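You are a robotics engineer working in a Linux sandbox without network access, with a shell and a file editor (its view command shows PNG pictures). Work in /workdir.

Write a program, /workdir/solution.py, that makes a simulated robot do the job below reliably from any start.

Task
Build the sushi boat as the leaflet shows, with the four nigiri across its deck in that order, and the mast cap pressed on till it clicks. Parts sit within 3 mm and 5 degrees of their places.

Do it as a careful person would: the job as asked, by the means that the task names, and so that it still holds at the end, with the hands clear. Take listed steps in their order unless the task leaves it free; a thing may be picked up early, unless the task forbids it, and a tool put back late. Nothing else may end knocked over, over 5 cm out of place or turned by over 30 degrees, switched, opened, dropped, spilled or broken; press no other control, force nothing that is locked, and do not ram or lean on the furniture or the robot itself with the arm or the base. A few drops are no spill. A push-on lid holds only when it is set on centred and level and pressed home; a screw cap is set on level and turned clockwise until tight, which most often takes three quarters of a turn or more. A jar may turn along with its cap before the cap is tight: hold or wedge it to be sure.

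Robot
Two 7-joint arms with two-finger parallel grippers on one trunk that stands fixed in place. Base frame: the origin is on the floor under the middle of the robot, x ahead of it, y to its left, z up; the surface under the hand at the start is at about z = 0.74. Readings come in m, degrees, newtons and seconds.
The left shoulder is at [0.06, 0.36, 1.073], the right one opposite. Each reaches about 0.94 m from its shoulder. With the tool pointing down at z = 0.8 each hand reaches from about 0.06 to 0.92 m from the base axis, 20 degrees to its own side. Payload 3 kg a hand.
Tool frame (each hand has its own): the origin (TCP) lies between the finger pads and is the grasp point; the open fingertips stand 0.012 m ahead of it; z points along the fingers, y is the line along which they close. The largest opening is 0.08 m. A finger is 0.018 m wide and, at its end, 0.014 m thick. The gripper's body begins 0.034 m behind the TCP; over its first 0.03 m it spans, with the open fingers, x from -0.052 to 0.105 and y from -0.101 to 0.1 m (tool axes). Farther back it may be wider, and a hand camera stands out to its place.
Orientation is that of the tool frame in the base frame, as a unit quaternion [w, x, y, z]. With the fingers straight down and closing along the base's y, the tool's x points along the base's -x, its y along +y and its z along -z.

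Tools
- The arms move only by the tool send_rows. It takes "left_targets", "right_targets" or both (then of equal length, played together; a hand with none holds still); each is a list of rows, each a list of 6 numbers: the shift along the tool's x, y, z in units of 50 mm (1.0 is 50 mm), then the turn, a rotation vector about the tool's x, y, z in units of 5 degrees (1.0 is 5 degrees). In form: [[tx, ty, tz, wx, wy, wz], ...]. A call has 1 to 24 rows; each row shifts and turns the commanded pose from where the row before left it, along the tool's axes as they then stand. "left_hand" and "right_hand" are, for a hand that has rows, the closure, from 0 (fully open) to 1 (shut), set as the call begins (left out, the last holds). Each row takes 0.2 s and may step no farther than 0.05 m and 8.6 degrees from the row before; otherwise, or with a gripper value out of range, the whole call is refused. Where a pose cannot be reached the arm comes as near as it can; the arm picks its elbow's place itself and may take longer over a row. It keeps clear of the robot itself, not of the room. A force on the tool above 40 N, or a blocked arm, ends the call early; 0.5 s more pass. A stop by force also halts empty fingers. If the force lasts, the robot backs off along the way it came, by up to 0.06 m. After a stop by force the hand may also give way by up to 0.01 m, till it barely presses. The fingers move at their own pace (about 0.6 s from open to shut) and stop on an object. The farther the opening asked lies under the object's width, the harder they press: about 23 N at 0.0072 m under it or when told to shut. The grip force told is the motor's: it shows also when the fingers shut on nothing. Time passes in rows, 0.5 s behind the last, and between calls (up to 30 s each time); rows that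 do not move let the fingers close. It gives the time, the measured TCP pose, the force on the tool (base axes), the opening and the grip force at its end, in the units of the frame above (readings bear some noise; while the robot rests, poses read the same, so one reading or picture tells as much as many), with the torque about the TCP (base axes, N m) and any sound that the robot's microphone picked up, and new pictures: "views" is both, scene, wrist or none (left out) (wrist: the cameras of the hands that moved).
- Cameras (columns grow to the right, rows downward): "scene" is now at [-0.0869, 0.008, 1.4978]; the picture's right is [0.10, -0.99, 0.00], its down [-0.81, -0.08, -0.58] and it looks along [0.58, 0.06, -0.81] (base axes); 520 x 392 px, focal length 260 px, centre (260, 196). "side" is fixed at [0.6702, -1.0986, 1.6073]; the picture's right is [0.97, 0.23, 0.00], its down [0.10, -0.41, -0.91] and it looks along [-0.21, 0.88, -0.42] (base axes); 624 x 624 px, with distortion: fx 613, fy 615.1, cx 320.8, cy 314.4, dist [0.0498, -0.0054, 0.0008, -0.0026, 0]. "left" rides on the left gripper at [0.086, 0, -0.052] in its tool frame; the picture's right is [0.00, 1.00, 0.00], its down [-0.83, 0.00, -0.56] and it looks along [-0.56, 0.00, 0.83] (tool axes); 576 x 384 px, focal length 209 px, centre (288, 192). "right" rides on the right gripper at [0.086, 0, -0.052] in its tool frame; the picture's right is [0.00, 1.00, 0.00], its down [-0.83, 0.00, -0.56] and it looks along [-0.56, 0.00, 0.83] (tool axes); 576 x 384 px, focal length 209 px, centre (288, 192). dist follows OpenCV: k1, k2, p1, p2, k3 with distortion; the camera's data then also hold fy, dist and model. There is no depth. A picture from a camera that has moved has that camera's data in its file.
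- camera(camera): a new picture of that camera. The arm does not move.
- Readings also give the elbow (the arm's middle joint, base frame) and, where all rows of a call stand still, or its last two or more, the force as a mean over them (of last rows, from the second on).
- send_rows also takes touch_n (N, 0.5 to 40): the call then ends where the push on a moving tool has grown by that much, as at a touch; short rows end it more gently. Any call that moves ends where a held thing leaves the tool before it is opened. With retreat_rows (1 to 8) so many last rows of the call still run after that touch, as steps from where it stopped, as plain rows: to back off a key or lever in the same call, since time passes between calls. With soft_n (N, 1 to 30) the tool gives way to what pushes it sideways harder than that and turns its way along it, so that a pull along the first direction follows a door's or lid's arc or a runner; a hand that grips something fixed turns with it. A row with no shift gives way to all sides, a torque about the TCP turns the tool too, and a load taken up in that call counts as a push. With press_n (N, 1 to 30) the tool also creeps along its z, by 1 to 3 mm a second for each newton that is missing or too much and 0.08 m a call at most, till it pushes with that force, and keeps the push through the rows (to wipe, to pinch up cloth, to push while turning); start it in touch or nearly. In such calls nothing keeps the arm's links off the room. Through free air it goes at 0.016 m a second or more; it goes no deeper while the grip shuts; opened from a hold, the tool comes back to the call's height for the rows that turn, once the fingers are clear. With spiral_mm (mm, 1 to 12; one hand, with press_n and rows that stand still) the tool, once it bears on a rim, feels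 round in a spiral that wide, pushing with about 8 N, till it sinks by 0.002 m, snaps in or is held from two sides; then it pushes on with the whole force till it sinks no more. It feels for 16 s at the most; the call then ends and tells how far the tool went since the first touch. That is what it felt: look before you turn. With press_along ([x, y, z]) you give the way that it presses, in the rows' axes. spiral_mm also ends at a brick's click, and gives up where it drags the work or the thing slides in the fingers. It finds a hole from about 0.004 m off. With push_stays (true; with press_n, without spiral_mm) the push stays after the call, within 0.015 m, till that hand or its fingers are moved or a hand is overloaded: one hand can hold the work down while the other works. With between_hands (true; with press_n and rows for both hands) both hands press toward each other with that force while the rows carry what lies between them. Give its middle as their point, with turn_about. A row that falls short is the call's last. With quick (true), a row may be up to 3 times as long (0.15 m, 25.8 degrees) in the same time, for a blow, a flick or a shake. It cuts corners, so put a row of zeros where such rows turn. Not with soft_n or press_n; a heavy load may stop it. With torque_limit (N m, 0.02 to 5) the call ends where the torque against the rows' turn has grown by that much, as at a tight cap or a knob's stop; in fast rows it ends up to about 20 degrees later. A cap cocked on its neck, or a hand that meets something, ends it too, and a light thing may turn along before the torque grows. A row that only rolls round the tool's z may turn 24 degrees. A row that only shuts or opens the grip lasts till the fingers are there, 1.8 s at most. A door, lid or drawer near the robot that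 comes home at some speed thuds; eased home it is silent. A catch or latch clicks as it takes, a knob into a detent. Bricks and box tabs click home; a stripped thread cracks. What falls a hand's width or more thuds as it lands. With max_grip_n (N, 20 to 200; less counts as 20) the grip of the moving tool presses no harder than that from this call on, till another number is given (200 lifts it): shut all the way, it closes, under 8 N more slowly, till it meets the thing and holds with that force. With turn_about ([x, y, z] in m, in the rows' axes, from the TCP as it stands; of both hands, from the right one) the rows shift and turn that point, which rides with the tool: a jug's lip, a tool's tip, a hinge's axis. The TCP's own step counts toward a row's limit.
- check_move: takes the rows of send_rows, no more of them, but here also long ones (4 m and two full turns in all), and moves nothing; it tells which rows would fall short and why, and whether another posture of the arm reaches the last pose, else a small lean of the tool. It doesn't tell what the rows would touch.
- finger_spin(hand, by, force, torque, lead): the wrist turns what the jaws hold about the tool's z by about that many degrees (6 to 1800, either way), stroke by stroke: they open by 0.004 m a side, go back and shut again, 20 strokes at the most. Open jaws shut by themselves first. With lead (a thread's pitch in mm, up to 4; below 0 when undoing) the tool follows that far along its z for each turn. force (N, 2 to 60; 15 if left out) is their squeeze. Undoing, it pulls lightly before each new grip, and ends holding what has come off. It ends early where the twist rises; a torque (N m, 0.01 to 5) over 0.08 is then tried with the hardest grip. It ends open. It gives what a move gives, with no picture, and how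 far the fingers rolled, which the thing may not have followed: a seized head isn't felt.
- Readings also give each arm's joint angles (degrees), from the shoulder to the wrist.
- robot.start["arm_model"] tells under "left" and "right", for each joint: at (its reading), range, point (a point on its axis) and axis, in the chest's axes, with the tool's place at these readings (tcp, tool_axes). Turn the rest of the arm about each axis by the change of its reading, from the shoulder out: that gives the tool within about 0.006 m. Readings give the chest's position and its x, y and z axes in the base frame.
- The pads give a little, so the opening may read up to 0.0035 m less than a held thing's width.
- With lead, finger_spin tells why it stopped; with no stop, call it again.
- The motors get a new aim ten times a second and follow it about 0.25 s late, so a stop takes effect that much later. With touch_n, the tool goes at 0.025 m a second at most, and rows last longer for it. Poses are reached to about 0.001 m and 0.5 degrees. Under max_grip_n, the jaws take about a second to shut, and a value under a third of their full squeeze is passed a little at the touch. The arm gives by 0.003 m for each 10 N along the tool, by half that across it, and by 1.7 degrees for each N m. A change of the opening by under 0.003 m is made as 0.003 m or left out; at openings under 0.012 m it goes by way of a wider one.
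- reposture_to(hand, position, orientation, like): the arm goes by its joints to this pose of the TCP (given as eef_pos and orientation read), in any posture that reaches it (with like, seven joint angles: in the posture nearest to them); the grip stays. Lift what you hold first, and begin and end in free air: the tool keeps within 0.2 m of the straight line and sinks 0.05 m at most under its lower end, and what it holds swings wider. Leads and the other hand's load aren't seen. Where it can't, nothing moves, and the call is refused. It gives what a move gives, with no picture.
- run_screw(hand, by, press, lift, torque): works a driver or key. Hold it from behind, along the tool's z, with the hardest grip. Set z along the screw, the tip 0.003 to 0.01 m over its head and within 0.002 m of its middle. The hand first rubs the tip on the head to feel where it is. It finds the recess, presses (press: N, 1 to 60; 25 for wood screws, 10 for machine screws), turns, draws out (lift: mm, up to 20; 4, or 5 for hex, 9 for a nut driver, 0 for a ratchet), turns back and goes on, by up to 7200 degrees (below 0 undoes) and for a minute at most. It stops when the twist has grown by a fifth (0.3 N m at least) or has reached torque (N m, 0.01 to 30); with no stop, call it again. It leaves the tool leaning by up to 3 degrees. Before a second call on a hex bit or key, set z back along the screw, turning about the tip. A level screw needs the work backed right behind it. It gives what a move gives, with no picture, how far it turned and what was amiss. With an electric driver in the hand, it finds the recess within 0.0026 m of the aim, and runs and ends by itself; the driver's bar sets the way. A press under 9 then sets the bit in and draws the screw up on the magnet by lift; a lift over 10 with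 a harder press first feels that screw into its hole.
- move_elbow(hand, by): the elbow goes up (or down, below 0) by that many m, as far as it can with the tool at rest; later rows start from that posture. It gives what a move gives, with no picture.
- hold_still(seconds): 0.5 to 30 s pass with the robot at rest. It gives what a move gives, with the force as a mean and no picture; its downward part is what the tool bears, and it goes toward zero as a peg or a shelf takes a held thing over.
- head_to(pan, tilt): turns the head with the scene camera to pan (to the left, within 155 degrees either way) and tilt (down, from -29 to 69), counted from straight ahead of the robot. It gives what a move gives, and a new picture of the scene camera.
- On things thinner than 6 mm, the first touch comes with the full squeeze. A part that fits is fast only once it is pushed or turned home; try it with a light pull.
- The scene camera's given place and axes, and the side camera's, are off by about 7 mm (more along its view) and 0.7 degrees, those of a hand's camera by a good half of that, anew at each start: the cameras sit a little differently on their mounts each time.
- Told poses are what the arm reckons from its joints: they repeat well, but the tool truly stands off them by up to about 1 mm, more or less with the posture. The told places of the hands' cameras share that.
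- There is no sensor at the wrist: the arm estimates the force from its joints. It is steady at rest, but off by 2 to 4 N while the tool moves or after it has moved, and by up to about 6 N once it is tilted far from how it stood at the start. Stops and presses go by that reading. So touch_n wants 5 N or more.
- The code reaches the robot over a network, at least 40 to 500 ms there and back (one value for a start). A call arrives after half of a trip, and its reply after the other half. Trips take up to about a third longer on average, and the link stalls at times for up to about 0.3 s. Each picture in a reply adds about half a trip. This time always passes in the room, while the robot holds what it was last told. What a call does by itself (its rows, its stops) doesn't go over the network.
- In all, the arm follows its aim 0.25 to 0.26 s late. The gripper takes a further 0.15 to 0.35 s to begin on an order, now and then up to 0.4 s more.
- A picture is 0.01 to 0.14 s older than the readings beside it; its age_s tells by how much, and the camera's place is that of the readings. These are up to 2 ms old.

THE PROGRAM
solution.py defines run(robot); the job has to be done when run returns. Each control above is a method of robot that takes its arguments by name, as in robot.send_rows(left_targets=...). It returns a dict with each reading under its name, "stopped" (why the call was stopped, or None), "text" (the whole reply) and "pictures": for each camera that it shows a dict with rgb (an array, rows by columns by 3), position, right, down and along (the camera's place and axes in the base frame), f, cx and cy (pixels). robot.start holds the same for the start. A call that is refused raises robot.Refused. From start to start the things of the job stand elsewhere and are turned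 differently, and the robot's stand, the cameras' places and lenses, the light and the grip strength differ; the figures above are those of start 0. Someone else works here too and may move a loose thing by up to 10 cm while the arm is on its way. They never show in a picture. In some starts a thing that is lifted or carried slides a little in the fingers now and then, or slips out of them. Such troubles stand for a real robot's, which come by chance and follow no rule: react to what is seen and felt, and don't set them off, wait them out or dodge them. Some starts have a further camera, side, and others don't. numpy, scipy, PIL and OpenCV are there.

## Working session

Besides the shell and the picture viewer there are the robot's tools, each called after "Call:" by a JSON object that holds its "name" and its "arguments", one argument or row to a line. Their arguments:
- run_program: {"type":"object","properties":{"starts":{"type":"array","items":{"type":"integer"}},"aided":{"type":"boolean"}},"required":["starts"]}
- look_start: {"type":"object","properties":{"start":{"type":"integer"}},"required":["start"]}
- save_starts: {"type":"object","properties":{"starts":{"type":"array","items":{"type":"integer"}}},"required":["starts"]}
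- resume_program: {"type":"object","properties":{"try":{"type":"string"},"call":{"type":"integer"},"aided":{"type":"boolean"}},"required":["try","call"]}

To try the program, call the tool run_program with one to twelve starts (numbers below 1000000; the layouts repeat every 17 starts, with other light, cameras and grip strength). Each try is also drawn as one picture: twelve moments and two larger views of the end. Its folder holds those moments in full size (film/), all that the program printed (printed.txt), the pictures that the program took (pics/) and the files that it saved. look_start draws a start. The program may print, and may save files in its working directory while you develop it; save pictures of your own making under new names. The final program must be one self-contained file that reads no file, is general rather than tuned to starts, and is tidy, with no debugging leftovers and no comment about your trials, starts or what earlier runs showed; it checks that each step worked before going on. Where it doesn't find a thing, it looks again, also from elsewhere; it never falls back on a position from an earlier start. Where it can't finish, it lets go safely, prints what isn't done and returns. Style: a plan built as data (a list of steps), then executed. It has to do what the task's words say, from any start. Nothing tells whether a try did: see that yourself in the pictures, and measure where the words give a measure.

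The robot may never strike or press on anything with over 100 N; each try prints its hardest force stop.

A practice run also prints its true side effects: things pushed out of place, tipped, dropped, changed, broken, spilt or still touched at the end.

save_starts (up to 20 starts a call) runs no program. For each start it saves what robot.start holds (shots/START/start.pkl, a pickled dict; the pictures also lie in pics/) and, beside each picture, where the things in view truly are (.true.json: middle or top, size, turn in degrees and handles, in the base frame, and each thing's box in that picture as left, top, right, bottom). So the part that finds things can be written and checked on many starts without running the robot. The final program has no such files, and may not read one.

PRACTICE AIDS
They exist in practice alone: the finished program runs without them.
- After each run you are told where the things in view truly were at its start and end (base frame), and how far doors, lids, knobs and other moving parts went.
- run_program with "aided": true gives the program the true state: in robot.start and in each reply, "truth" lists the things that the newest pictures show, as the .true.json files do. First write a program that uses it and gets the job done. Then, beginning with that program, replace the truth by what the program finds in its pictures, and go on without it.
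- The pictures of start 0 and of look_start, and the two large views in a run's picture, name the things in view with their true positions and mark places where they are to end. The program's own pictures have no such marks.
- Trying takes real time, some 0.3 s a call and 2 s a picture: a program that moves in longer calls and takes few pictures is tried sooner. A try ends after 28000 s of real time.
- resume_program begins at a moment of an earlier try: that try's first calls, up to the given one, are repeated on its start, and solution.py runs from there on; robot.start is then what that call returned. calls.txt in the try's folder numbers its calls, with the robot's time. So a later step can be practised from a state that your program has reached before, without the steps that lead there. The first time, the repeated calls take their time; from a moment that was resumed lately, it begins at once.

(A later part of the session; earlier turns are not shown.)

```bash
cd /workdir && cat src/j_arm.py src/k_kit.py src/l_scene.py
```

```text
# ---------------------------------------------------------------- moving an arm

ROW_UNITS = np.repeat([0.05, 5 * DEG], 3)
STILL = [0.0] * 6
FULLY_OPEN = 0.08


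def rows_along(poses):
    return [(to_vector(inverse(a) @ b) / ROW_UNITS).tolist() for a, b in zip(poses, poses[1:])]


def camera_pose(picture):
    return from_axes(picture['position'], [picture['right'], picture['down'], picture['along']])


class Arm:
    def __init__(self, robot, side):
        self.robot, self.side, self.reading = robot, side, robot.start
        start = robot.start
        self.chain = Chain(start['arm_model'][side], from_axes(start['chest position'], start['chest axes']))
        picture = start['pictures'][side]
        self.camera = Camera(Lens(picture), inverse(self.pose) @ camera_pose(picture))
        self.outward = 1 if side == 'left' else -1
        self.home = shift(0.38, 0.5 * self.outward, 1.08) @ POINT_DOWN
        self.aim, self.sounds = self.pose, ''
        self.load = self.taken = None  # what it holds, and how it took that

    def read(self, name):
        return self.reading[f'{self.side}_{name}']

    @property
    def pose(self):
        pose = shift(*self.read('eef_pos'))
        pose[:3, :3] = Rotation.from_quat(np.roll(self.read('orientation'), -1)).as_matrix()
        return pose

    @property
    def joints(self):
        return np.array(self.read('joint angles')) * DEG

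    @property
    def opening(self):
        return self.read('finger_gap')

    def feels(self, force=0.6):
        """Whether the fingers press on something with this force (N); a doubtful reading is taken again."""
        readings = [self.read('finger_force')]
        while len(readings) < 4 and abs(np.mean(readings) - force) < 0.7:
            self.send([STILL])
            readings.append(self.read('finger_force'))
        return self.opening > 3 * MM and np.mean(readings) > force

    def take_picture(self):
        if self.side not in self.reading.get('pictures', {}):
            self.send([STILL], views='wrist')
        picture = self.reading['pictures'][self.side]
        tool = camera_pose(picture) @ inverse(self.camera.nominal)
        tool[:3, 3] = self.pose[:3, 3]
        return View(self.camera, picture['rgb'], tool, self.opening)

    def send(self, rows, **options):
        """Plays the rows and tells why they were stopped, if they were."""
        for first in range(0, len(rows), 24):
            self.reading = self.robot.send_rows(**{f'{self.side}_targets': rows[first:first + 24]}, **options)
            self.sounds += str(self.reading.get('heard') or '')
            if self.reading['stopped']:
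                break
        return self.reading['stopped']

    def move(self, goal, stride=0.03, touch=None, rest=2):
        """Goes in a straight line. Tells whether it got there: with touch (N) it ends at a touch instead."""
        rows = rows_along(line(self.aim, goal, stride, 6)) + [STILL] * rest
        stopped = self.send(rows, **({'touch_n': touch} if touch else {}))
        if stopped and 'as much as was asked' in stopped:
            fine = line(self.aim, goal, 0.2 * MM, 6)
            self.aim = min(fine, key=lambda pose: np.linalg.norm((pose - self.pose)[:3, 3]))
            return False
        self.aim = self.pose if stopped else goal
        if stopped:
            raise Setback(stopped)
        return True

    def settle(self, goal):
        """Goes to a pose in free air. The arm ignores tiny steps, so each try comes in from a little way off."""
        aside = raised(goal, 3 * MM) @ turn('z', 1.2)
        for _ in range(3):
            stopped = self.send(rows_along(line(self.aim, aside, 0.03, 6)) + [STILL, *rows_along([aside, goal]), STILL])
            self.aim = self.pose
            distance, angle = apart(self.pose, goal)
            if stopped or distance > 6 * MM or angle > 3:
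                raise Setback(stopped or 'the arm fell short')
            if distance < 0.6 * MM and angle < 0.2:
                break

    def set_fingers(self, opening):
        closure = float(np.clip(1 - opening / FULLY_OPEN, 0, 1))
        if self.send([STILL] * 4, **{f'{self.side}_hand': closure}):
            self.aim = self.pose

    def squeeze_gently(self, width, opening):
        """The jaws bite hard on a thing that is much wider than asked, so each try asks just a little less."""
        for depth in np.arange(1, 3.8, 0.3):
            self.set_fingers(width - depth * MM)
            if self.feels(1.7):
                return
            self.set_fingers(opening)

    def press(self, force, rows=10):
        """Pushes along the fingers with this force (N)."""
        start = self.aim
        self.send([STILL] * rows, press_n=force)
        sunk = (inverse(start) @ self.pose)[2, 3] + 0.55 * MM * abs(self.read('contact_force')[2])
        self.aim = start @ shift(z=sunk)

    def clearance(self, pose, obstacles, opening=None, margin=3):
        hand = hand_shape(round((self.opening if opening is None else opening) / MM), margin)
        return hand.clearance(pose, obstacles)

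    def links_clear(self, joints, obstacles):
        """Whether the forearm and the wrist keep off the table and the obstacles in all these postures."""
        tools, points, _ = self.chain.forward(joints)
        elbow, wrist, knuckle = points[:, 3], points[:, 4], tools[:, :3, 3] - 0.21 * tools[:, :3, 2]
        for centres, radius in ((wrist, 0.105), (np.vstack([(elbow + wrist) / 2, (elbow + 3 * wrist) / 4, knuckle]), 0.08)):
            bottom = centres[:, 2].min() - radius
            if bottom < TABLE or (cKDTree(centres).query(obstacles[obstacles[:, 2] > bottom][::3])[0] < radius).any():
                return False
        return True

    def passes(self, poses, obstacles, margin):
        """Whether the hand and its load keep the margin from the obstacles at all these poses."""
        return all(self.clearance(pose, obstacles) > margin and
                   (not self.load or self.load.shape.clearance(pose @ self.load.pose, obstacles) > margin)
                   for pose in poses)

    def legs(self, start, end, depth=3):
        """Postures to pass on the way between two, so that the tool stays near the straight line."""
        path = np.linspace(start, end, 13)
        tools = self.chain.forward(path)[0]
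        straight = np.linspace(tools[0, :3, 3], tools[-1, :3, 3], 13)
        stray = tools[:, :3, 3] - straight
        if depth and (stray[:, 2].min() < -0.015 or np.abs(stray).max() > 0.08):
            middle, reached = self.chain.solve((shift(*-stray[6]) @ tools[6])[None], path[6:7], relax=0, rounds=15)
            if reached[0]:
                return self.legs(start, middle[0], depth - 1) + self.legs(middle[0], end, depth - 1)
        return [end]

    def can_step(self, goal, obstacles):
        """Whether the goal is close by, with a straight way to it that is free."""
        distance, angle = apart(self.aim, goal)
        if distance > 0.13 or angle > 25:
            return False
        posture, reached = self.chain.solve(goal[None], [self.joints], relax=0, rounds=15)
        return (reached[0] and self.links_clear(posture, obstacles)
                and self.passes(line(self.aim, goal, 0.008, 4)[1:], obstacles, 0.005))

    def can_reach(self, goal, obstacles):
        return self.can_step(goal, obstacles) or any(self.routes(goal, obstacles))

    def routes(self, goal, obstacles):
        """Free ways to the goal, the lowest first: each is a pose to rise to and the postures to swing through."""
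        posture, strain = self.chain.postures([goal])
        lowest = min(self.aim[2, 3], goal[2, 3])
        for level in np.arange(lowest, max(lowest, 1.15) + 0.01, 0.025) if np.isfinite(strain[0]) else []:
            risen, over = (raised(pose, max(0, level - pose[2, 3])) for pose in (self.aim, goal))
            if not self.passes([risen, over], obstacles, 0.015):
                continue
            ends, reached = self.chain.solve(np.array([risen, over]), [self.joints, posture[0]], relax=0, rounds=15)
            if not reached[1] or np.greater(apart(self.chain.forward(ends[0])[0][0], risen), (0.02, 6)).any():
                continue
            postures = self.legs(*ends)
            path = np.vstack([np.linspace(a, b, 2 + int(np.abs(b - a).max() / (2.5 * DEG)))
                              for a, b in zip([ends[0]] + postures, postures)])
            upright = line(self.aim, risen, 0.01, 6)[1:] + line(goal, over, 0.01, 6)
            if (self.passes(self.chain.forward(path)[0], obstacles, 0.015) and self.links_clear(path, obstacles)
                    and self.passes(upright, obstacles, 0)):
                yield risen, postures

    def swing(self, posture):
        pose = self.chain.forward(posture)[0][0]
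        orientation = np.roll(Rotation.from_matrix(pose[:3, :3]).as_quat(), 1)
        self.reading = self.robot.reposture_to(hand=self.side, position=pose[:3, 3].tolist(),
                                               orientation=orientation.tolist(), like=(posture / DEG).tolist())
        self.aim = self.pose if self.reading['stopped'] else pose
        if self.reading['stopped']:
            raise Setback(self.reading['stopped'])

    def travel(self, goal, obstacles):
        """Rises as far as it must, swings over to the goal and comes down to it."""
        if self.can_step(goal, obstacles):
            return self.move(goal)
        for _ in range(3):
            risen, postures = next(self.routes(goal, obstacles), (None, None))
            if postures is None:
                break
            if risen[2, 3] > self.aim[2, 3] + MM:
                self.move(risen, rest=0)
            try:
                for posture in postures:
                    self.swing(posture)
            except self.robot.Refused:
                self.move(raised(self.aim, np.clip(1.15 - self.aim[2, 3], 0, 0.04)))
                continue
            return self.move(goal)
        raise Setback('found no free way')


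# ---------------------------------------------------------------- the kit

NIGIRI = ('tuna', 'omelette', 'prawn', 'mackerel')
RAILINGS = ('railing', 'other railing')
SAIL_ON_STAND = shift(-8 * MM, 45 * MM, 26 * MM)
MAST_IN_STAND = shift(30 * MM, -40 * MM, 4 * MM)
STAND_DEPTH = 24


@dataclass(eq=False)
class Grip:
    """The tool's pose in the frame of a thing, and the thing's width between the fingers."""
    pose: np.ndarray
    width: float
    cost: float = 0
    final: bool = True  # good for building the thing in, not just for moving it


def grips(point, width, leans=(0,), yaw=0, short=0, twist=0, cost=0, final=True):
    """Grips on a point (mm): from above but for a lean to either side, twisted, and stopping short by some mm."""
    above = shift(*np.multiply(point, MM)) @ turn('z', yaw)
    return [Grip(above @ turn('y', lean) @ POINT_DOWN @ turn('z', twist) @ shift(z=-short * MM), width * MM, cost, final)
            for lean in sorted({*leans, *np.negative(leans)})]


def railing_grips():
    places = ((0, 22, 0), (0, 28, 1), (-35, 24, 2), (35, 24, 2), (-72, 30, 2), (72, 30, 2))
    return [grip for x, z, cost in places for grip in grips((x, 0, z), 12, (0, 15, 30), cost=cost, final=abs(x) < 50)]


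def roof_grips():
    return (grips((0, 0, 13.3), 54) + grips((0, 0, 15), 54, [15], cost=4)
            + grips((-14, 0, 13.3), 54, cost=2) + grips((14, 0, 13.3), 54, cost=2))


def nigiri_grips():
    ends = (0, 0, 16.3)
    choices = grips(ends, 60, (0, 10, 20), short=1) + grips(ends, 60, (0, 10, 20, 30), short=5, cost=1.5)
    choices += grips(ends, 60, (35, 45, 55), short=5, cost=2) + grips(ends, 60, (45, 55, 65, 75, 90), short=8, final=False)
    for y, short in itertools.product((0, -10, 10), (0, 6)):
        choices += grips((0, y, 21), 27, (0, 20, 40), yaw=90, short=short, cost=abs(y) / 4 + short / 6, final=False)
    return choices


def cap_grips():
    middle = (0, 0, 14)
    choices = grips(middle, 18.4, (0, 75, 90, 105), short=4.5) + grips(middle, 18.4, (45, 60, 120), short=6.5, cost=1)
    for twist, z in itertools.product((-60, -30, 0, 30, 60, 90), (9, 14, 19)):
        choices += grips((0, 0, z), 27 if twist else 18.4, (60, 75, 90, 105, 120), short=6.5, twist=twist,
                         cost=1 + abs(twist) / 30 + abs(z - 14) / 5, final=False)
    return choices


def make_things():
    upright, on_side = np.eye(4), turn('y', 90)
    things = [
        Thing('hull', hull_shape()),
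        Thing('leaflet', leaflet_shape()),
        Thing('slate', slate_shape(), folds=2),
        Thing('stand', stand_shape()),
        Thing('deck', deck_shape(), folds=2, rests=[upright],
              grips=grips((100.3, 0, 26), 7.8, yaw=90) + grips((100.3, 0, 26), 7.8, yaw=-90)),
        *(Thing(name, railing_shape(), folds=2, rests=[upright], grips=railing_grips()) for name in RAILINGS),
        Thing('cabin', cabin_shape(), folds=4, rests=[upright], grips=grips((0, 0, 27), 44, (0, 15, 30))),
        Thing('roof', roof_shape(), folds=4, rests=[upright], grips=roof_grips()),
        *(Thing(name, nigiri_shape(name), folds=2, rests=[upright, on_side], grips=nigiri_grips(), soft=True)
          for name in NIGIRI),
        Thing('mast', mast_shape(), folds=4, grips=grips((0, 0, 158), 8, (0, 15))),
        Thing('sail', sail_shape(), folds=2, grips=grips((0, 0, 83), 14, (0, 15))),
        Thing('cap', cap_shape(), folds=72, rests=[turn('y', 85), upright], grips=cap_grips(), sharpness=0.17),
    ]
    return {thing.name: thing for thing in things}


# ---------------------------------------------------------------- what stands where

class Scene:
    def __init__(self):
        self.things = make_things()
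        self.built = []
        self.ground = None

    def __getitem__(self, name):
        return self.things[name]

    def known(self, *without):
        return [thing for thing in self.things.values() if thing.pose is not None and thing not in without]

    def obstacles(self, *without):
        clouds = [apply(thing.pose, thing.shape.skin.points) for thing in self.known(*without) if not thing.held]
        return np.vstack([np.zeros((0, 3)), *clouds])

    def relocate(self, thing, pose):
        """Gives a thing a new pose; what is built on the hull goes with the hull."""
        for part in self.built if thing is self['hull'] else []:
            part.pose = pose @ inverse(thing.pose) @ part.pose
        thing.pose = pose

    def mark_ground(self):
        """The table is known to lie between the things that stand on it."""
        self.ground = ConvexHull(self.obstacles()[:, :2]).equations

    def on_ground(self, points):
        return (points[:, :2] @ self.ground[:, :2].T + self.ground[:, 2]).max(axis=1) < -0.01

    def free_spots(self, thing, near):
        """Open places on the table, the best first."""
        grid = np.mgrid[0.3:0.72:0.015, -0.5:0.5:0.015].reshape(2, -1).T
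        grid = grid[self.on_ground(grid)]
        room = cKDTree(self.obstacles(thing)[:, :2]).query(grid)[0]
        merit = np.minimum(room, 0.12) - 0.1 * np.linalg.norm(grid - near[:2], axis=1)
        spots = []
        for spot in grid[np.argsort(-merit)]:
            if all(np.linalg.norm(spot - other) > 0.09 for other in spots):
                spots.append(spot)
        return spots[:5]

    def parking_poses(self, thing, rest, spot):
        """Poses, all lying like rest, in which a thing can be left at a spot."""
        obstacles = self.obstacles(thing)
        for yaw in range(0, 360 if tilt_of(rest) else 180, 45):
            pose = shift(*spot) @ turn('z', yaw) @ rest
            pose = raised(pose, TABLE - thing.shape.lowest(pose))
            crowded_in = thing.shape.contains(apply(inverse(pose), obstacles), 0.015).any()
            if not crowded_in and self.on_ground(apply(pose, thing.shape.corners)).all():
                yield pose
```

```bash
cd /workdir && cat src/m_plan.py src/n_job.py
```

```text
# ---------------------------------------------------------------- choosing grips
# A room is the gap beside each finger and the margin round the hand (mm), and the cost of working that tightly.

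ROOMS_TO_TAKE = ((9, 8, 0), (6, 4, 1), (3, 2, 3))
ROOMS_TO_LEAVE = ((4, 5, 0), (3, 2, 1.5))
RISES = np.array([0, 8, 16, 26, 40, 60, 80]) * MM
cost_of = attrgetter('cost')


@dataclass
class Hold:
    """A way for an arm to have its fingers round a thing that is at this pose."""
    grip: Grip
    pose: np.ndarray
    opening: float
    cost: float
    arm: Arm = None

    @property
    def tool(self):
        return self.pose @ self.grip.pose


def clear_holds(thing, pose, choices, obstacles, rooms):
    """The holds to which the hand can come straight down without touching anything else."""
    obstacles = obstacles[np.linalg.norm(obstacles - pose[:3, 3], axis=1) < 0.32]
    for grip in choices:
        spun = pose @ thing.spins
        rolls, downs = np.abs(spun[:, 2, :3] @ grip.pose[:3, 1]), -spun[:, 2, :3] @ grip.pose[:3, 2]
        for k in np.flatnonzero((rolls < min(rolls.min() + 0.04, 0.7)) & (downs > -0.35)):
            for gap, margin, cost in rooms:
                hold = Hold(grip, spun[k], min(grip.width + 2 * gap * MM, FULLY_OPEN),
                            grip.cost + cost + 5 * (1 - max(downs[k], 0.5)))
                hand = hand_shape(round(hold.opening / MM), margin)
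                if all(hand.clearance(raised(hold.tool, rise), obstacles, MM) > 0 for rise in RISES):
                    yield hold
                    break


def holds(thing, pose, choices, arms, obstacles, rooms):
    """The clear holds that the arms can reach, the cheapest first."""
    clear, result = list(clear_holds(thing, pose, choices, obstacles, rooms)), []
    for arm in arms if clear else []:
        postures, strain = arm.chain.postures([hold.tool for hold in clear])
        strain = (strain + arm.chain.postures([raised(hold.tool, RISES[-1]) for hold in clear])[1]) / 3
        strain += [20 * max(0, -arm.outward * hold.tool[1, 3] - 0.15) + 1.5 * thing.misses[arm, hold.grip]
                   for hold in clear]
        result += [replace(hold, arm=arm, cost=hold.cost + extra) for hold, posture, extra in zip(clear, postures, strain)
                   if np.isfinite(extra) and arm.links_clear(posture, obstacles)]
    return sorted(result, key=cost_of)


def best_pair(takes, leaves):
    """The cheapest way to take a thing and leave it with one arm and one grip: its cost and the two holds."""
    pairs = [(take.cost + leave.cost, take, leave) for take in takes for leave in leaves
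             if take.arm is leave.arm and take.grip is leave.grip]
    return min(pairs, key=itemgetter(0), default=(np.inf, None, None))


def best_grips(found):
    return list(dict.fromkeys(hold.grip for hold in found))[:24]


def tipped(thing, pose):
    """The pose, and those from which the thing still falls back into it, each with its cost."""
    for angle in (0, -12, 12, -22, 22) if thing.soft else (0,):
        leaning = pose @ turn('y', angle)
        yield raised(leaning, TABLE - thing.shape.lowest(leaning)), abs(angle) / 4


def detour(scene, thing, rest, takes, leaves):
    """The cheapest way to park a thing, lying like rest, where it can be taken as one of the leaves needs it."""
    obstacles, options = scene.obstacles(thing), []
    first, second = ({hold.arm for hold in found} for found in (takes, leaves))
    for spot in scene.free_spots(thing, takes[0].tool[:3, 3]) if takes else []:
        for pose in scene.parking_poses(thing, rest, spot):
            again = holds(thing, pose, best_grips(leaves), second, obstacles, ROOMS_TO_TAKE)
            onward = best_pair(again, leaves)[0] if leaves else 0
            for leaning, extra in tipped(thing, pose) if np.isfinite(onward) else []:
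                cost, take, leave = best_pair(takes, holds(thing, leaning, best_grips(takes), first, obstacles, ROOMS_TO_LEAVE))
                if take:
                    options.append((cost + extra + onward + 4, take, leave))
        if options:
            break
    return min(options, key=itemgetter(0), default=(np.inf, None, None))


def choose(scene, thing, goal, arms, direct=True):
    """The holds by which to take a thing and to leave it: at its goal if that is easy, else parked on the way."""
    obstacles = scene.obstacles(thing)
    takes = holds(thing, thing.pose, thing.grips, arms, obstacles, ROOMS_TO_TAKE)
    leaves = holds(thing, goal, [grip for grip in thing.grips if grip.final], arms, obstacles, ROOMS_TO_LEAVE)
    options = [best_pair(takes, leaves if direct else [])]
    if thing.rests and leaves and options[0][0] > leaves[0].cost + 7:
        options.append(detour(scene, thing, thing.rests[0], takes, leaves))
    if thing.rests and not any(take for _, take, _ in options):
        options.append(detour(scene, thing, thing.rests[-1], takes, []))
    return min(options, key=itemgetter(0))


# ---------------------------------------------------------------- doing the job

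SURVEY = [(0.48, 0.33, 0), (0.53, 0.42, -90), (0.62, 0.33, 180), (0.56, 0.02, 180), (0.55, 0.02, 0), (0.53, 0.25, 90)]
ANY_LEVEL = (0, 12, HULL_TOP)
FIRST_FOUND = ('slate', 'deck', *RAILINGS, 'roof', 'cabin')
FEELERS = [(0, 0)] + [(radius * np.cos(k * angle * DEG), radius * np.sin(k * angle * DEG))
                      for radius, count, angle in ((1.2, 5, 144), (2.4, 8, 135)) for k in range(count)]


@dataclass
class Step:
    action: Callable
    part: str = 'parts'
    seat: tuple = (0, 0, 0)  # mm, in the frame of the base
    depth: float = 0         # mm that the part slides in or on
    push: float = 6          # N
    base: str = 'hull'

    def __str__(self):
        return f'{self.action.__name__} {self.part}'.replace('_', ' ')


class Builder:
    def __init__(self, robot):
        self.robot, self.scene = robot, Scene()
        self.arms = [Arm(robot, side) for side in ('left', 'right')]

    def goal(self, step):
        return self.scene[step.base].pose @ shift(*np.multiply(step.seat, MM))

    # ---- moving and looking

    def withdraw(self, arm):
        if apart(arm.aim, arm.home)[0] > 0.02:
            arm.travel(arm.home, self.scene.obstacles())

    def go(self, arm, goal):
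        for other in self.arms:
            if other is not arm:
                self.withdraw(other)
        arm.travel(goal, self.scene.obstacles())

    def look_near(self, arm, tool, height):
        """Two pictures: one from a little to the side, then one from this height (m) above a pose of the tool."""
        aside, above = tool[:3, 1], raised(tool, height)
        ahead, views = unit(np.cross(aside, UP)), []
        for offset in (50 * ahead + 35 * aside + 20 * UP, 50 * ahead - 35 * aside + 20 * UP, 45 * aside + 30 * UP,
                       -45 * aside + 30 * UP):
            if arm.can_reach(shift(*offset * MM) @ above, self.scene.obstacles()):
                self.go(arm, shift(*offset * MM) @ above)
                views.append(arm.take_picture())
                break
        self.go(arm, above)
        return views + [arm.take_picture()]

    def look_over(self, arm, stations, distance=0.36):
        """Pictures from high up; a station is a place on the table and a bearing to look along."""
        views = []
        for x, y, bearing in stations:
            pose = arm.camera.viewpoint(np.array([x, y, TABLE]), distance, bearing, 70)
            if arm.can_reach(pose, self.scene.obstacles()):
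                self.go(arm, pose)
                views.append(arm.take_picture())
        return views

    def look_everywhere(self, arms, distance=0.36):
        return [view for arm in arms for view in self.look_over(
            arm, [(x, arm.outward * y, arm.outward * bearing) for x, y, bearing in SURVEY], distance)]

    def spot(self, thing, views, lifts=(0, 12), near=UP, radius=np.inf):
        """Looks for a thing in these pictures, and tells whether it is there."""
        others = self.scene.known(thing, *(self.scene.built if thing.name == 'hull' else []))
        lifts = lifts if thing.rests or len(lifts) == 1 else [0]
        pose = find(thing, views, others, lifts, near, radius) if views else None
        if pose is not None:
            self.scene.relocate(thing, pose)
        return pose is not None

    def search(self, thing, arm, near):
        """Finds a thing that isn't where it was thought to be: round that place first, then everywhere."""
        views = self.look_over(arm, [(*near[:2], bearing) for bearing in (0, 90, -90, 180)])
        if not self.spot(thing, views, ANY_LEVEL, near, 0.2):
            views += self.look_everywhere([arm] if arm.load else self.arms)
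            if not self.spot(thing, views, ANY_LEVEL):
                raise Setback(f'cannot find the {thing.name}')

    def survey(self, step):
        """Finds everything, and from the same pictures how the cameras sit on the hands."""
        scene, views = self.scene, [arm.take_picture() for arm in self.arms]

        def must_spot(name, lifts=(0, 12)):
            for distance in (0.42, 0.33, None):
                if self.spot(scene[name], views, lifts):
                    return
                if distance:
                    views.extend(self.look_everywhere(self.arms, distance))
            raise Setback(f'cannot find the {name}')

        def calibrate(names, reaches):
            for name in names:
                scene[name].pose = levelled(scene[name])
            adjust({scene[name]: FLAT for name in names}, views, scene.known(), reaches, [arm.camera for arm in self.arms])

        views += self.look_everywhere(self.arms)
        must_spot('hull')
        calibrate(['hull'], (14, 12, 12, 10, 10, 8, 8, 6, 6, 4, 4, 3, 3, 2))
        for name in ('leaflet', *FIRST_FOUND):
            must_spot(name)
        calibrate(['hull', *FIRST_FOUND], (8, 8, 6, 6, 5, 5, 4, 4, 3, 3, 2, 2, 1.5, 1.5))
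        for name in NIGIRI:
            must_spot(name)
        must_spot('sail', [SAIL_ON_STAND[2, 3] / MM])
        stands = [scene['stand'].at(pose @ inverse(SAIL_ON_STAND)) for pose in scene['sail'].pose @ scene['sail'].spins]
        scene['stand'].pose = max(stands, key=lambda stand: fit(stand, LEVEL, views, scene.known())).pose
        scene['mast'].pose, scene['sail'].pose = scene['stand'].pose @ [MAST_IN_STAND, SAIL_ON_STAND]
        must_spot('cap')
        scene.mark_ground()

    def refit(self, thing, slack, views):
        """Corrects the pose of a thing if these pictures show it near there, and tells whether they do."""
        trial = thing.at(thing.pose)
        shown = track(trial, slack, views, self.scene.known()) > thing.sharpness
        if shown:
            self.scene.relocate(thing, trial.pose)
        return shown

    def refit_hull(self, arm, views):
        hull = self.scene['hull']
        self.scene.relocate(hull, levelled(hull))
        if not self.refit(hull, LEVEL, views):
            self.search(hull, arm, hull.middle)
            raise Setback('the hull was not where it had been')

    def refit_base(self, arm, step, views):
        self.refit_hull(arm, views)
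        if step.base == 'mast':
            self.refit(self.scene['mast'], IN_SOCKET, views)

    def refit_load(self, arm, view):
        """Follows what the arm holds if it has slid in the fingers."""
        if not arm.feels():
            raise Setback(f'the {arm.load.name} slipped out')
        downs = -np.array([arm.pose[2, :3], arm.taken.tool[2, :3]])
        arm.load.pose = pose_in_hand(arm.load, view, self.scene.known(), downs[:1 if downs[0] @ downs[1] > 0.97 else 2])

    # ---- taking and leaving

    def shows(self, thing, view):
        """Whether this one picture shows the thing at its pose."""
        trial = thing.at(thing.pose)
        adjust({trial: 3 * STEADY}, [view], self.scene.known())
        return edge_support(trial, [view], self.scene.known()) > 0.8 * thing.sharpness

    def approach(self, thing, hold):
        """Goes above a thing and looks again. Gives the hold as it is now, or None if that one won't do any more."""
        arm, before = hold.arm, thing.middle
        arm.set_fingers(FULLY_OPEN)
        views = self.look_near(arm, hold.tool, 0.05)
        found = self.spot(thing, views, ANY_LEVEL, before, 0.14) if thing.rests else self.refit(thing, UPRIGHT, views)
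        if not (found and self.shows(thing, views[-1])):
            self.search(thing, arm, before)
            return None
        again = holds(thing, thing.pose, [hold.grip], [arm], self.scene.obstacles(thing), ROOMS_TO_TAKE)
        return next((new for new in again if np.less(apart(new.tool, hold.tool), (0.02, 20)).all()), None)

    def grasp(self, thing, hold):
        arm, width = hold.arm, hold.grip.width
        arm.set_fingers(hold.opening)
        top = apply(thing.pose, thing.shape.corners)[:, 2].max()
        arm.settle(raised(hold.tool, np.clip(top + 0.017 - hold.tool[2, 3], 0.02, 0.04)))
        if not self.shows(thing, arm.take_picture()):
            raise Setback(f'the {thing.name} is no longer there')
        if not arm.move(hold.tool, 0.004, touch=6) and apart(arm.pose, hold.tool)[0] > 2 * MM:
            raise Setback(f'a finger met something at the {thing.name}')
        if thing.soft:
            arm.squeeze_gently(width, hold.opening)
        else:
            arm.set_fingers(0)
        if not (arm.feels() and 0.5 * width < arm.opening < width + 5 * MM):
            arm.set_fingers(hold.opening)
            raise Setback(f'missed the {thing.name}')
        arm.load, arm.taken, thing.held = thing, hold, True
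        thing.pose = shift(*(inverse(arm.pose) @ hold.tool)[:3, 3] * [1, 0, 1]) @ inverse(hold.grip.pose)
        adjust({thing: JUST_GRIPPED}, [arm.take_picture()], self.scene.known())
        arm.move(raised(arm.aim, 0.025 if thing.rests else 0.05), 0.005)
        self.refit_load(arm, arm.take_picture())

    def lower(self, arm, pose, depth=0, push=6):
        """Sets the load down at a pose, the last mm of depth in or on its seat; tells whether it got there.

        Where it meets the rim of the seat, it is lifted off and tried again a little to the side.
        """
        thing = arm.load
        for x, y in FEELERS if depth else FEELERS[:1]:
            home = shift(x * MM, y * MM) @ pose @ inverse(thing.pose)
            arm.settle(raised(home, (depth + 4) * MM))
            for force in (push, 2 * push):
                arm.move(raised(home, 0 if thing.soft else -(4 + 0.6 * force) * MM), 0.002, touch=force)
                if not depth:
                    return True
                self.refit_load(arm, arm.take_picture())
                proud = (arm.pose @ thing.pose - pose)[2, 3] / MM
                if not 1.5 < proud < depth - 2:
                    break
            if proud < 4:
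                return True
            arm.move(raised(arm.aim, (depth + 4 - proud) * MM), 0.005, rest=0)
        return False

    def release(self, arm, opening):
        """Opens the fingers where they are, and rises till they are clear."""
        thing, arm.load = arm.load, None
        thing.pose, thing.held = arm.pose @ thing.pose, False
        arm.set_fingers(opening)
        arm.move(raised(arm.aim, 0.045), 0.01)

    def held_holds(self, arm, pose):
        """The ways to bring what the arm holds, as it now sits in the fingers, to a pose."""
        grip = Grip(inverse(arm.load.pose), arm.opening + 1.5 * MM)
        return holds(arm.load, pose, [grip], [arm], self.scene.obstacles(), ROOMS_TO_LEAVE)

    def park(self, arm, planned=None):
        """Sets what the arm holds down on an open part of the table, or else where it came from."""
        thing, scene = arm.load, self.scene
        found = self.held_holds(arm, planned) if planned is not None else []
        for rest, spot in itertools.product(thing.rests, scene.free_spots(thing, arm.aim[:3, 3])):
            found = found or [replace(hold, cost=hold.cost + extra) for pose in scene.parking_poses(thing, rest, spot)
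                              for leaning, extra in tipped(thing, pose) for hold in self.held_holds(arm, leaning)]
        hold = min(found, key=cost_of, default=arm.taken)
        depth = 0 if thing.rests else STAND_DEPTH
        self.go(arm, raised(hold.pose, depth * MM + 0.025) @ inverse(thing.pose))
        self.refit_load(arm, arm.take_picture())
        if not self.lower(arm, hold.pose, depth):
            raise Setback(f'cannot put the {thing.name} back')
        self.release(arm, hold.opening + 6 * MM)
        thing.pose = levelled(thing) if thing.rests else hold.pose

    def insert(self, arm, step):
        """Brings the held part over its seat, lines it up by the pictures and pushes it home."""
        thing = arm.load
        found = self.held_holds(arm, self.goal(step))
        if not found:
            return self.park(arm)
        spin = inverse(self.goal(step)) @ found[0].pose

        def hovering(height):
            return raised(self.goal(step) @ spin, (step.depth + height) * MM) @ inverse(thing.pose)

        views = self.look_near(arm, hovering(0), 0.025)
        for height in (14, 7, None):
            self.refit_load(arm, views[-1])
            self.refit_base(arm, step, views)
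            if height:
                arm.settle(hovering(height))
                views.append(arm.take_picture())
        if self.lower(arm, self.goal(step) @ spin, step.depth, step.push):
            return self.release(arm, found[0].opening)
        if thing.rests:
            arm.move(hovering(20), 0.005)
            self.park(arm)
        raise Setback(f'the {thing.name} did not go home')

    def in_place(self, step, arm, views):
        """Whether the pictures show the part on its seat; if they don't, it counts as loose again."""
        scene, thing = self.scene, self.scene[step.part]
        self.refit_base(arm, step, views)
        goal = self.goal(step)
        thing.pose = goal
        shown = self.refit(thing, UPRIGHT if thing.soft else SEATED, views)
        distance = np.linalg.norm(thing.middle - apply(goal, thing.shape.middle))
        angle = min(apart(thing.pose @ spin, goal)[1] for spin in thing.spins)
        good = shown and distance < 2.3 * MM and (angle < 4 or thing.folds > 4)
        scene.built = [part for part in scene.built if part is not thing] + [thing] * bool(good)
        thing.pose = goal if good else thing.pose
        return good

    def recover(self):
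        """Backs off after a setback, and finds what has fallen from the fingers."""
        for arm in self.arms:
            fallen = arm.load if arm.load and not arm.feels() else None
            if fallen:
                place = apply(arm.pose, fallen.middle)
                arm.load, fallen.held, fallen.pose = None, False, None
                self.search(fallen, arm, place)
            elif arm.aim[2, 3] < 1.0:
                arm.move(raised(arm.aim, 0.03), 0.01, touch=10)

    def persist(self, attempt, tries=8):
        """Repeats an attempt till it succeeds."""
        trouble = None
        for _ in range(tries):
            try:
                if trouble:
                    self.recover()
                trouble = None
                if attempt():
                    return
            except Setback as setback:
                trouble = setback
                print('Setback:', setback)
        raise Setback(trouble or 'too many tries')

    def carry(self, step, direct=True):
        """Takes a part to its seat, or to an open place on the way. Tells whether it got where it was meant to."""
        scene, thing = self.scene, self.scene[step.part]
        arm, parking = next((arm for arm in self.arms if arm.load), None), None
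        if not arm:
            if thing.pose is None:
                self.search(thing, self.arms[0], scene['hull'].middle)
            _, take, leave = choose(scene, thing, self.goal(step), self.arms, direct)
            if not take:
                raise Setback(f'found no way to grip the {thing.name}')
            try:
                hold = self.approach(thing, take)
                if not hold:
                    return False
                self.grasp(thing, hold)
            except Setback:
                thing.misses[take.arm, take.grip] += 1
                raise
            arm, parking = take.arm, leave.pose if apart(leave.pose, self.goal(step))[0] > MM else None
        if parking is not None or not direct:
            self.park(arm, parking)
            return not direct
        self.insert(arm, step)
        if arm.load or np.linalg.norm((thing.pose - self.goal(step))[:3, 3]) > 0.02:
            return False
        return self.in_place(step, arm, self.look_near(arm, arm.aim, 0.01))

    def shut_in(self, step):
        """The later steps whose parts would be hard to get at once this step is done."""
        scene, part = self.scene, self.scene[step.part]
        seated = apply(self.goal(step), part.shape.skin.points)
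        for later in PLAN[PLAN.index(step) + 1:]:
            thing = scene.things.get(later.part)
            if later.action is step.action and thing.rests and cKDTree(seated).query(thing.middle)[0] < 0.2:
                now, then = (holds(thing, thing.pose, thing.grips, self.arms, obstacles, ROOMS_TO_TAKE)
                             for obstacles in (scene.obstacles(thing), np.vstack([scene.obstacles(thing, part), seated])))
                if now and (not then or then[0].cost > now[0].cost + 4):
                    yield later

    # ---- the steps

    def build_in(self, step):
        for later in self.shut_in(step):
            self.persist(lambda: self.carry(later, direct=False))
        self.persist(lambda: self.carry(step))

    def press_home(self, step):
        """Presses on the cap's tip with the shut fingers, harder and harder, till it clicks."""
        cap = self.scene[step.part]
        on_tip = grips((0, 0, cap.shape.high[2] / MM + 12), 0)

        def attempt():
            found = holds(cap, self.goal(step), on_tip, self.arms, self.scene.obstacles(cap), ROOMS_TO_LEAVE)
            if not found:
                raise Setback('found no way to press the cap')
            arm = found[0].arm
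            seat = inverse(self.goal(step)) @ found[0].tool
            self.refit_base(arm, step, self.look_near(arm, found[0].tool, 0.025))
            arm.set_fingers(0)
            arm.settle(raised(self.goal(step) @ seat, 0.006))
            arm.move(raised(arm.aim, -0.007), 0.002, touch=6)
            for force in np.arange(12, step.push + 1, 6):
                if not self.clicked:
                    arm.press(float(force))
            arm.move(raised(self.goal(step) @ seat, 0.04), 0.01)
            return self.clicked

        self.persist(lambda: self.clicked or attempt(), tries=3)

    @property
    def clicked(self):
        return any('snap' in arm.sounds for arm in self.arms)

    def let_go(self):
        """Sets down whatever is still held, and takes the hands away."""
        for arm in self.arms:
            with suppress(Setback):
                self.persist(lambda: not arm.load or self.park(arm), tries=4)
            with suppress(Setback):
                self.persist(lambda: self.withdraw(arm) or True, tries=4)


PLAN = [
    Step(Builder.survey),
    Step(Builder.build_in, 'deck', (0, 0, -12), depth=12, push=10),
    Step(Builder.build_in, RAILINGS[0], (0, PIN_Y, 0), depth=10, push=12),
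    Step(Builder.build_in, RAILINGS[1], (0, -PIN_Y, 0), depth=10, push=12),
    Step(Builder.build_in, 'cabin', (PEG, 0, 0), depth=10, push=8),
    Step(Builder.build_in, 'roof', (PEG, 0, 38), depth=8, push=8),
    *(Step(Builder.build_in, name, (x, 0, 0)) for name, x in zip(NIGIRI, (-69, -23, 23, 69))),
    Step(Builder.build_in, 'mast', (SOCKET, 0, -12), depth=26, push=9),
    Step(Builder.build_in, 'sail', (0, 0, 80), depth=101, push=8, base='mast'),
    Step(Builder.build_in, 'cap', (0, 0, 173), depth=8, base='mast'),
    Step(Builder.press_home, 'cap', (0, 0, 173), push=36, base='mast'),
]


def run(robot):
    builder = Builder(robot)
    for number, step in enumerate(PLAN):
        try:
            step.action(builder, step)
        except Setback as setback:
            print(f'Stopped: {setback}. Not done:', ', '.join(map(str, PLAN[number:])))
            break
    builder.let_go()
```

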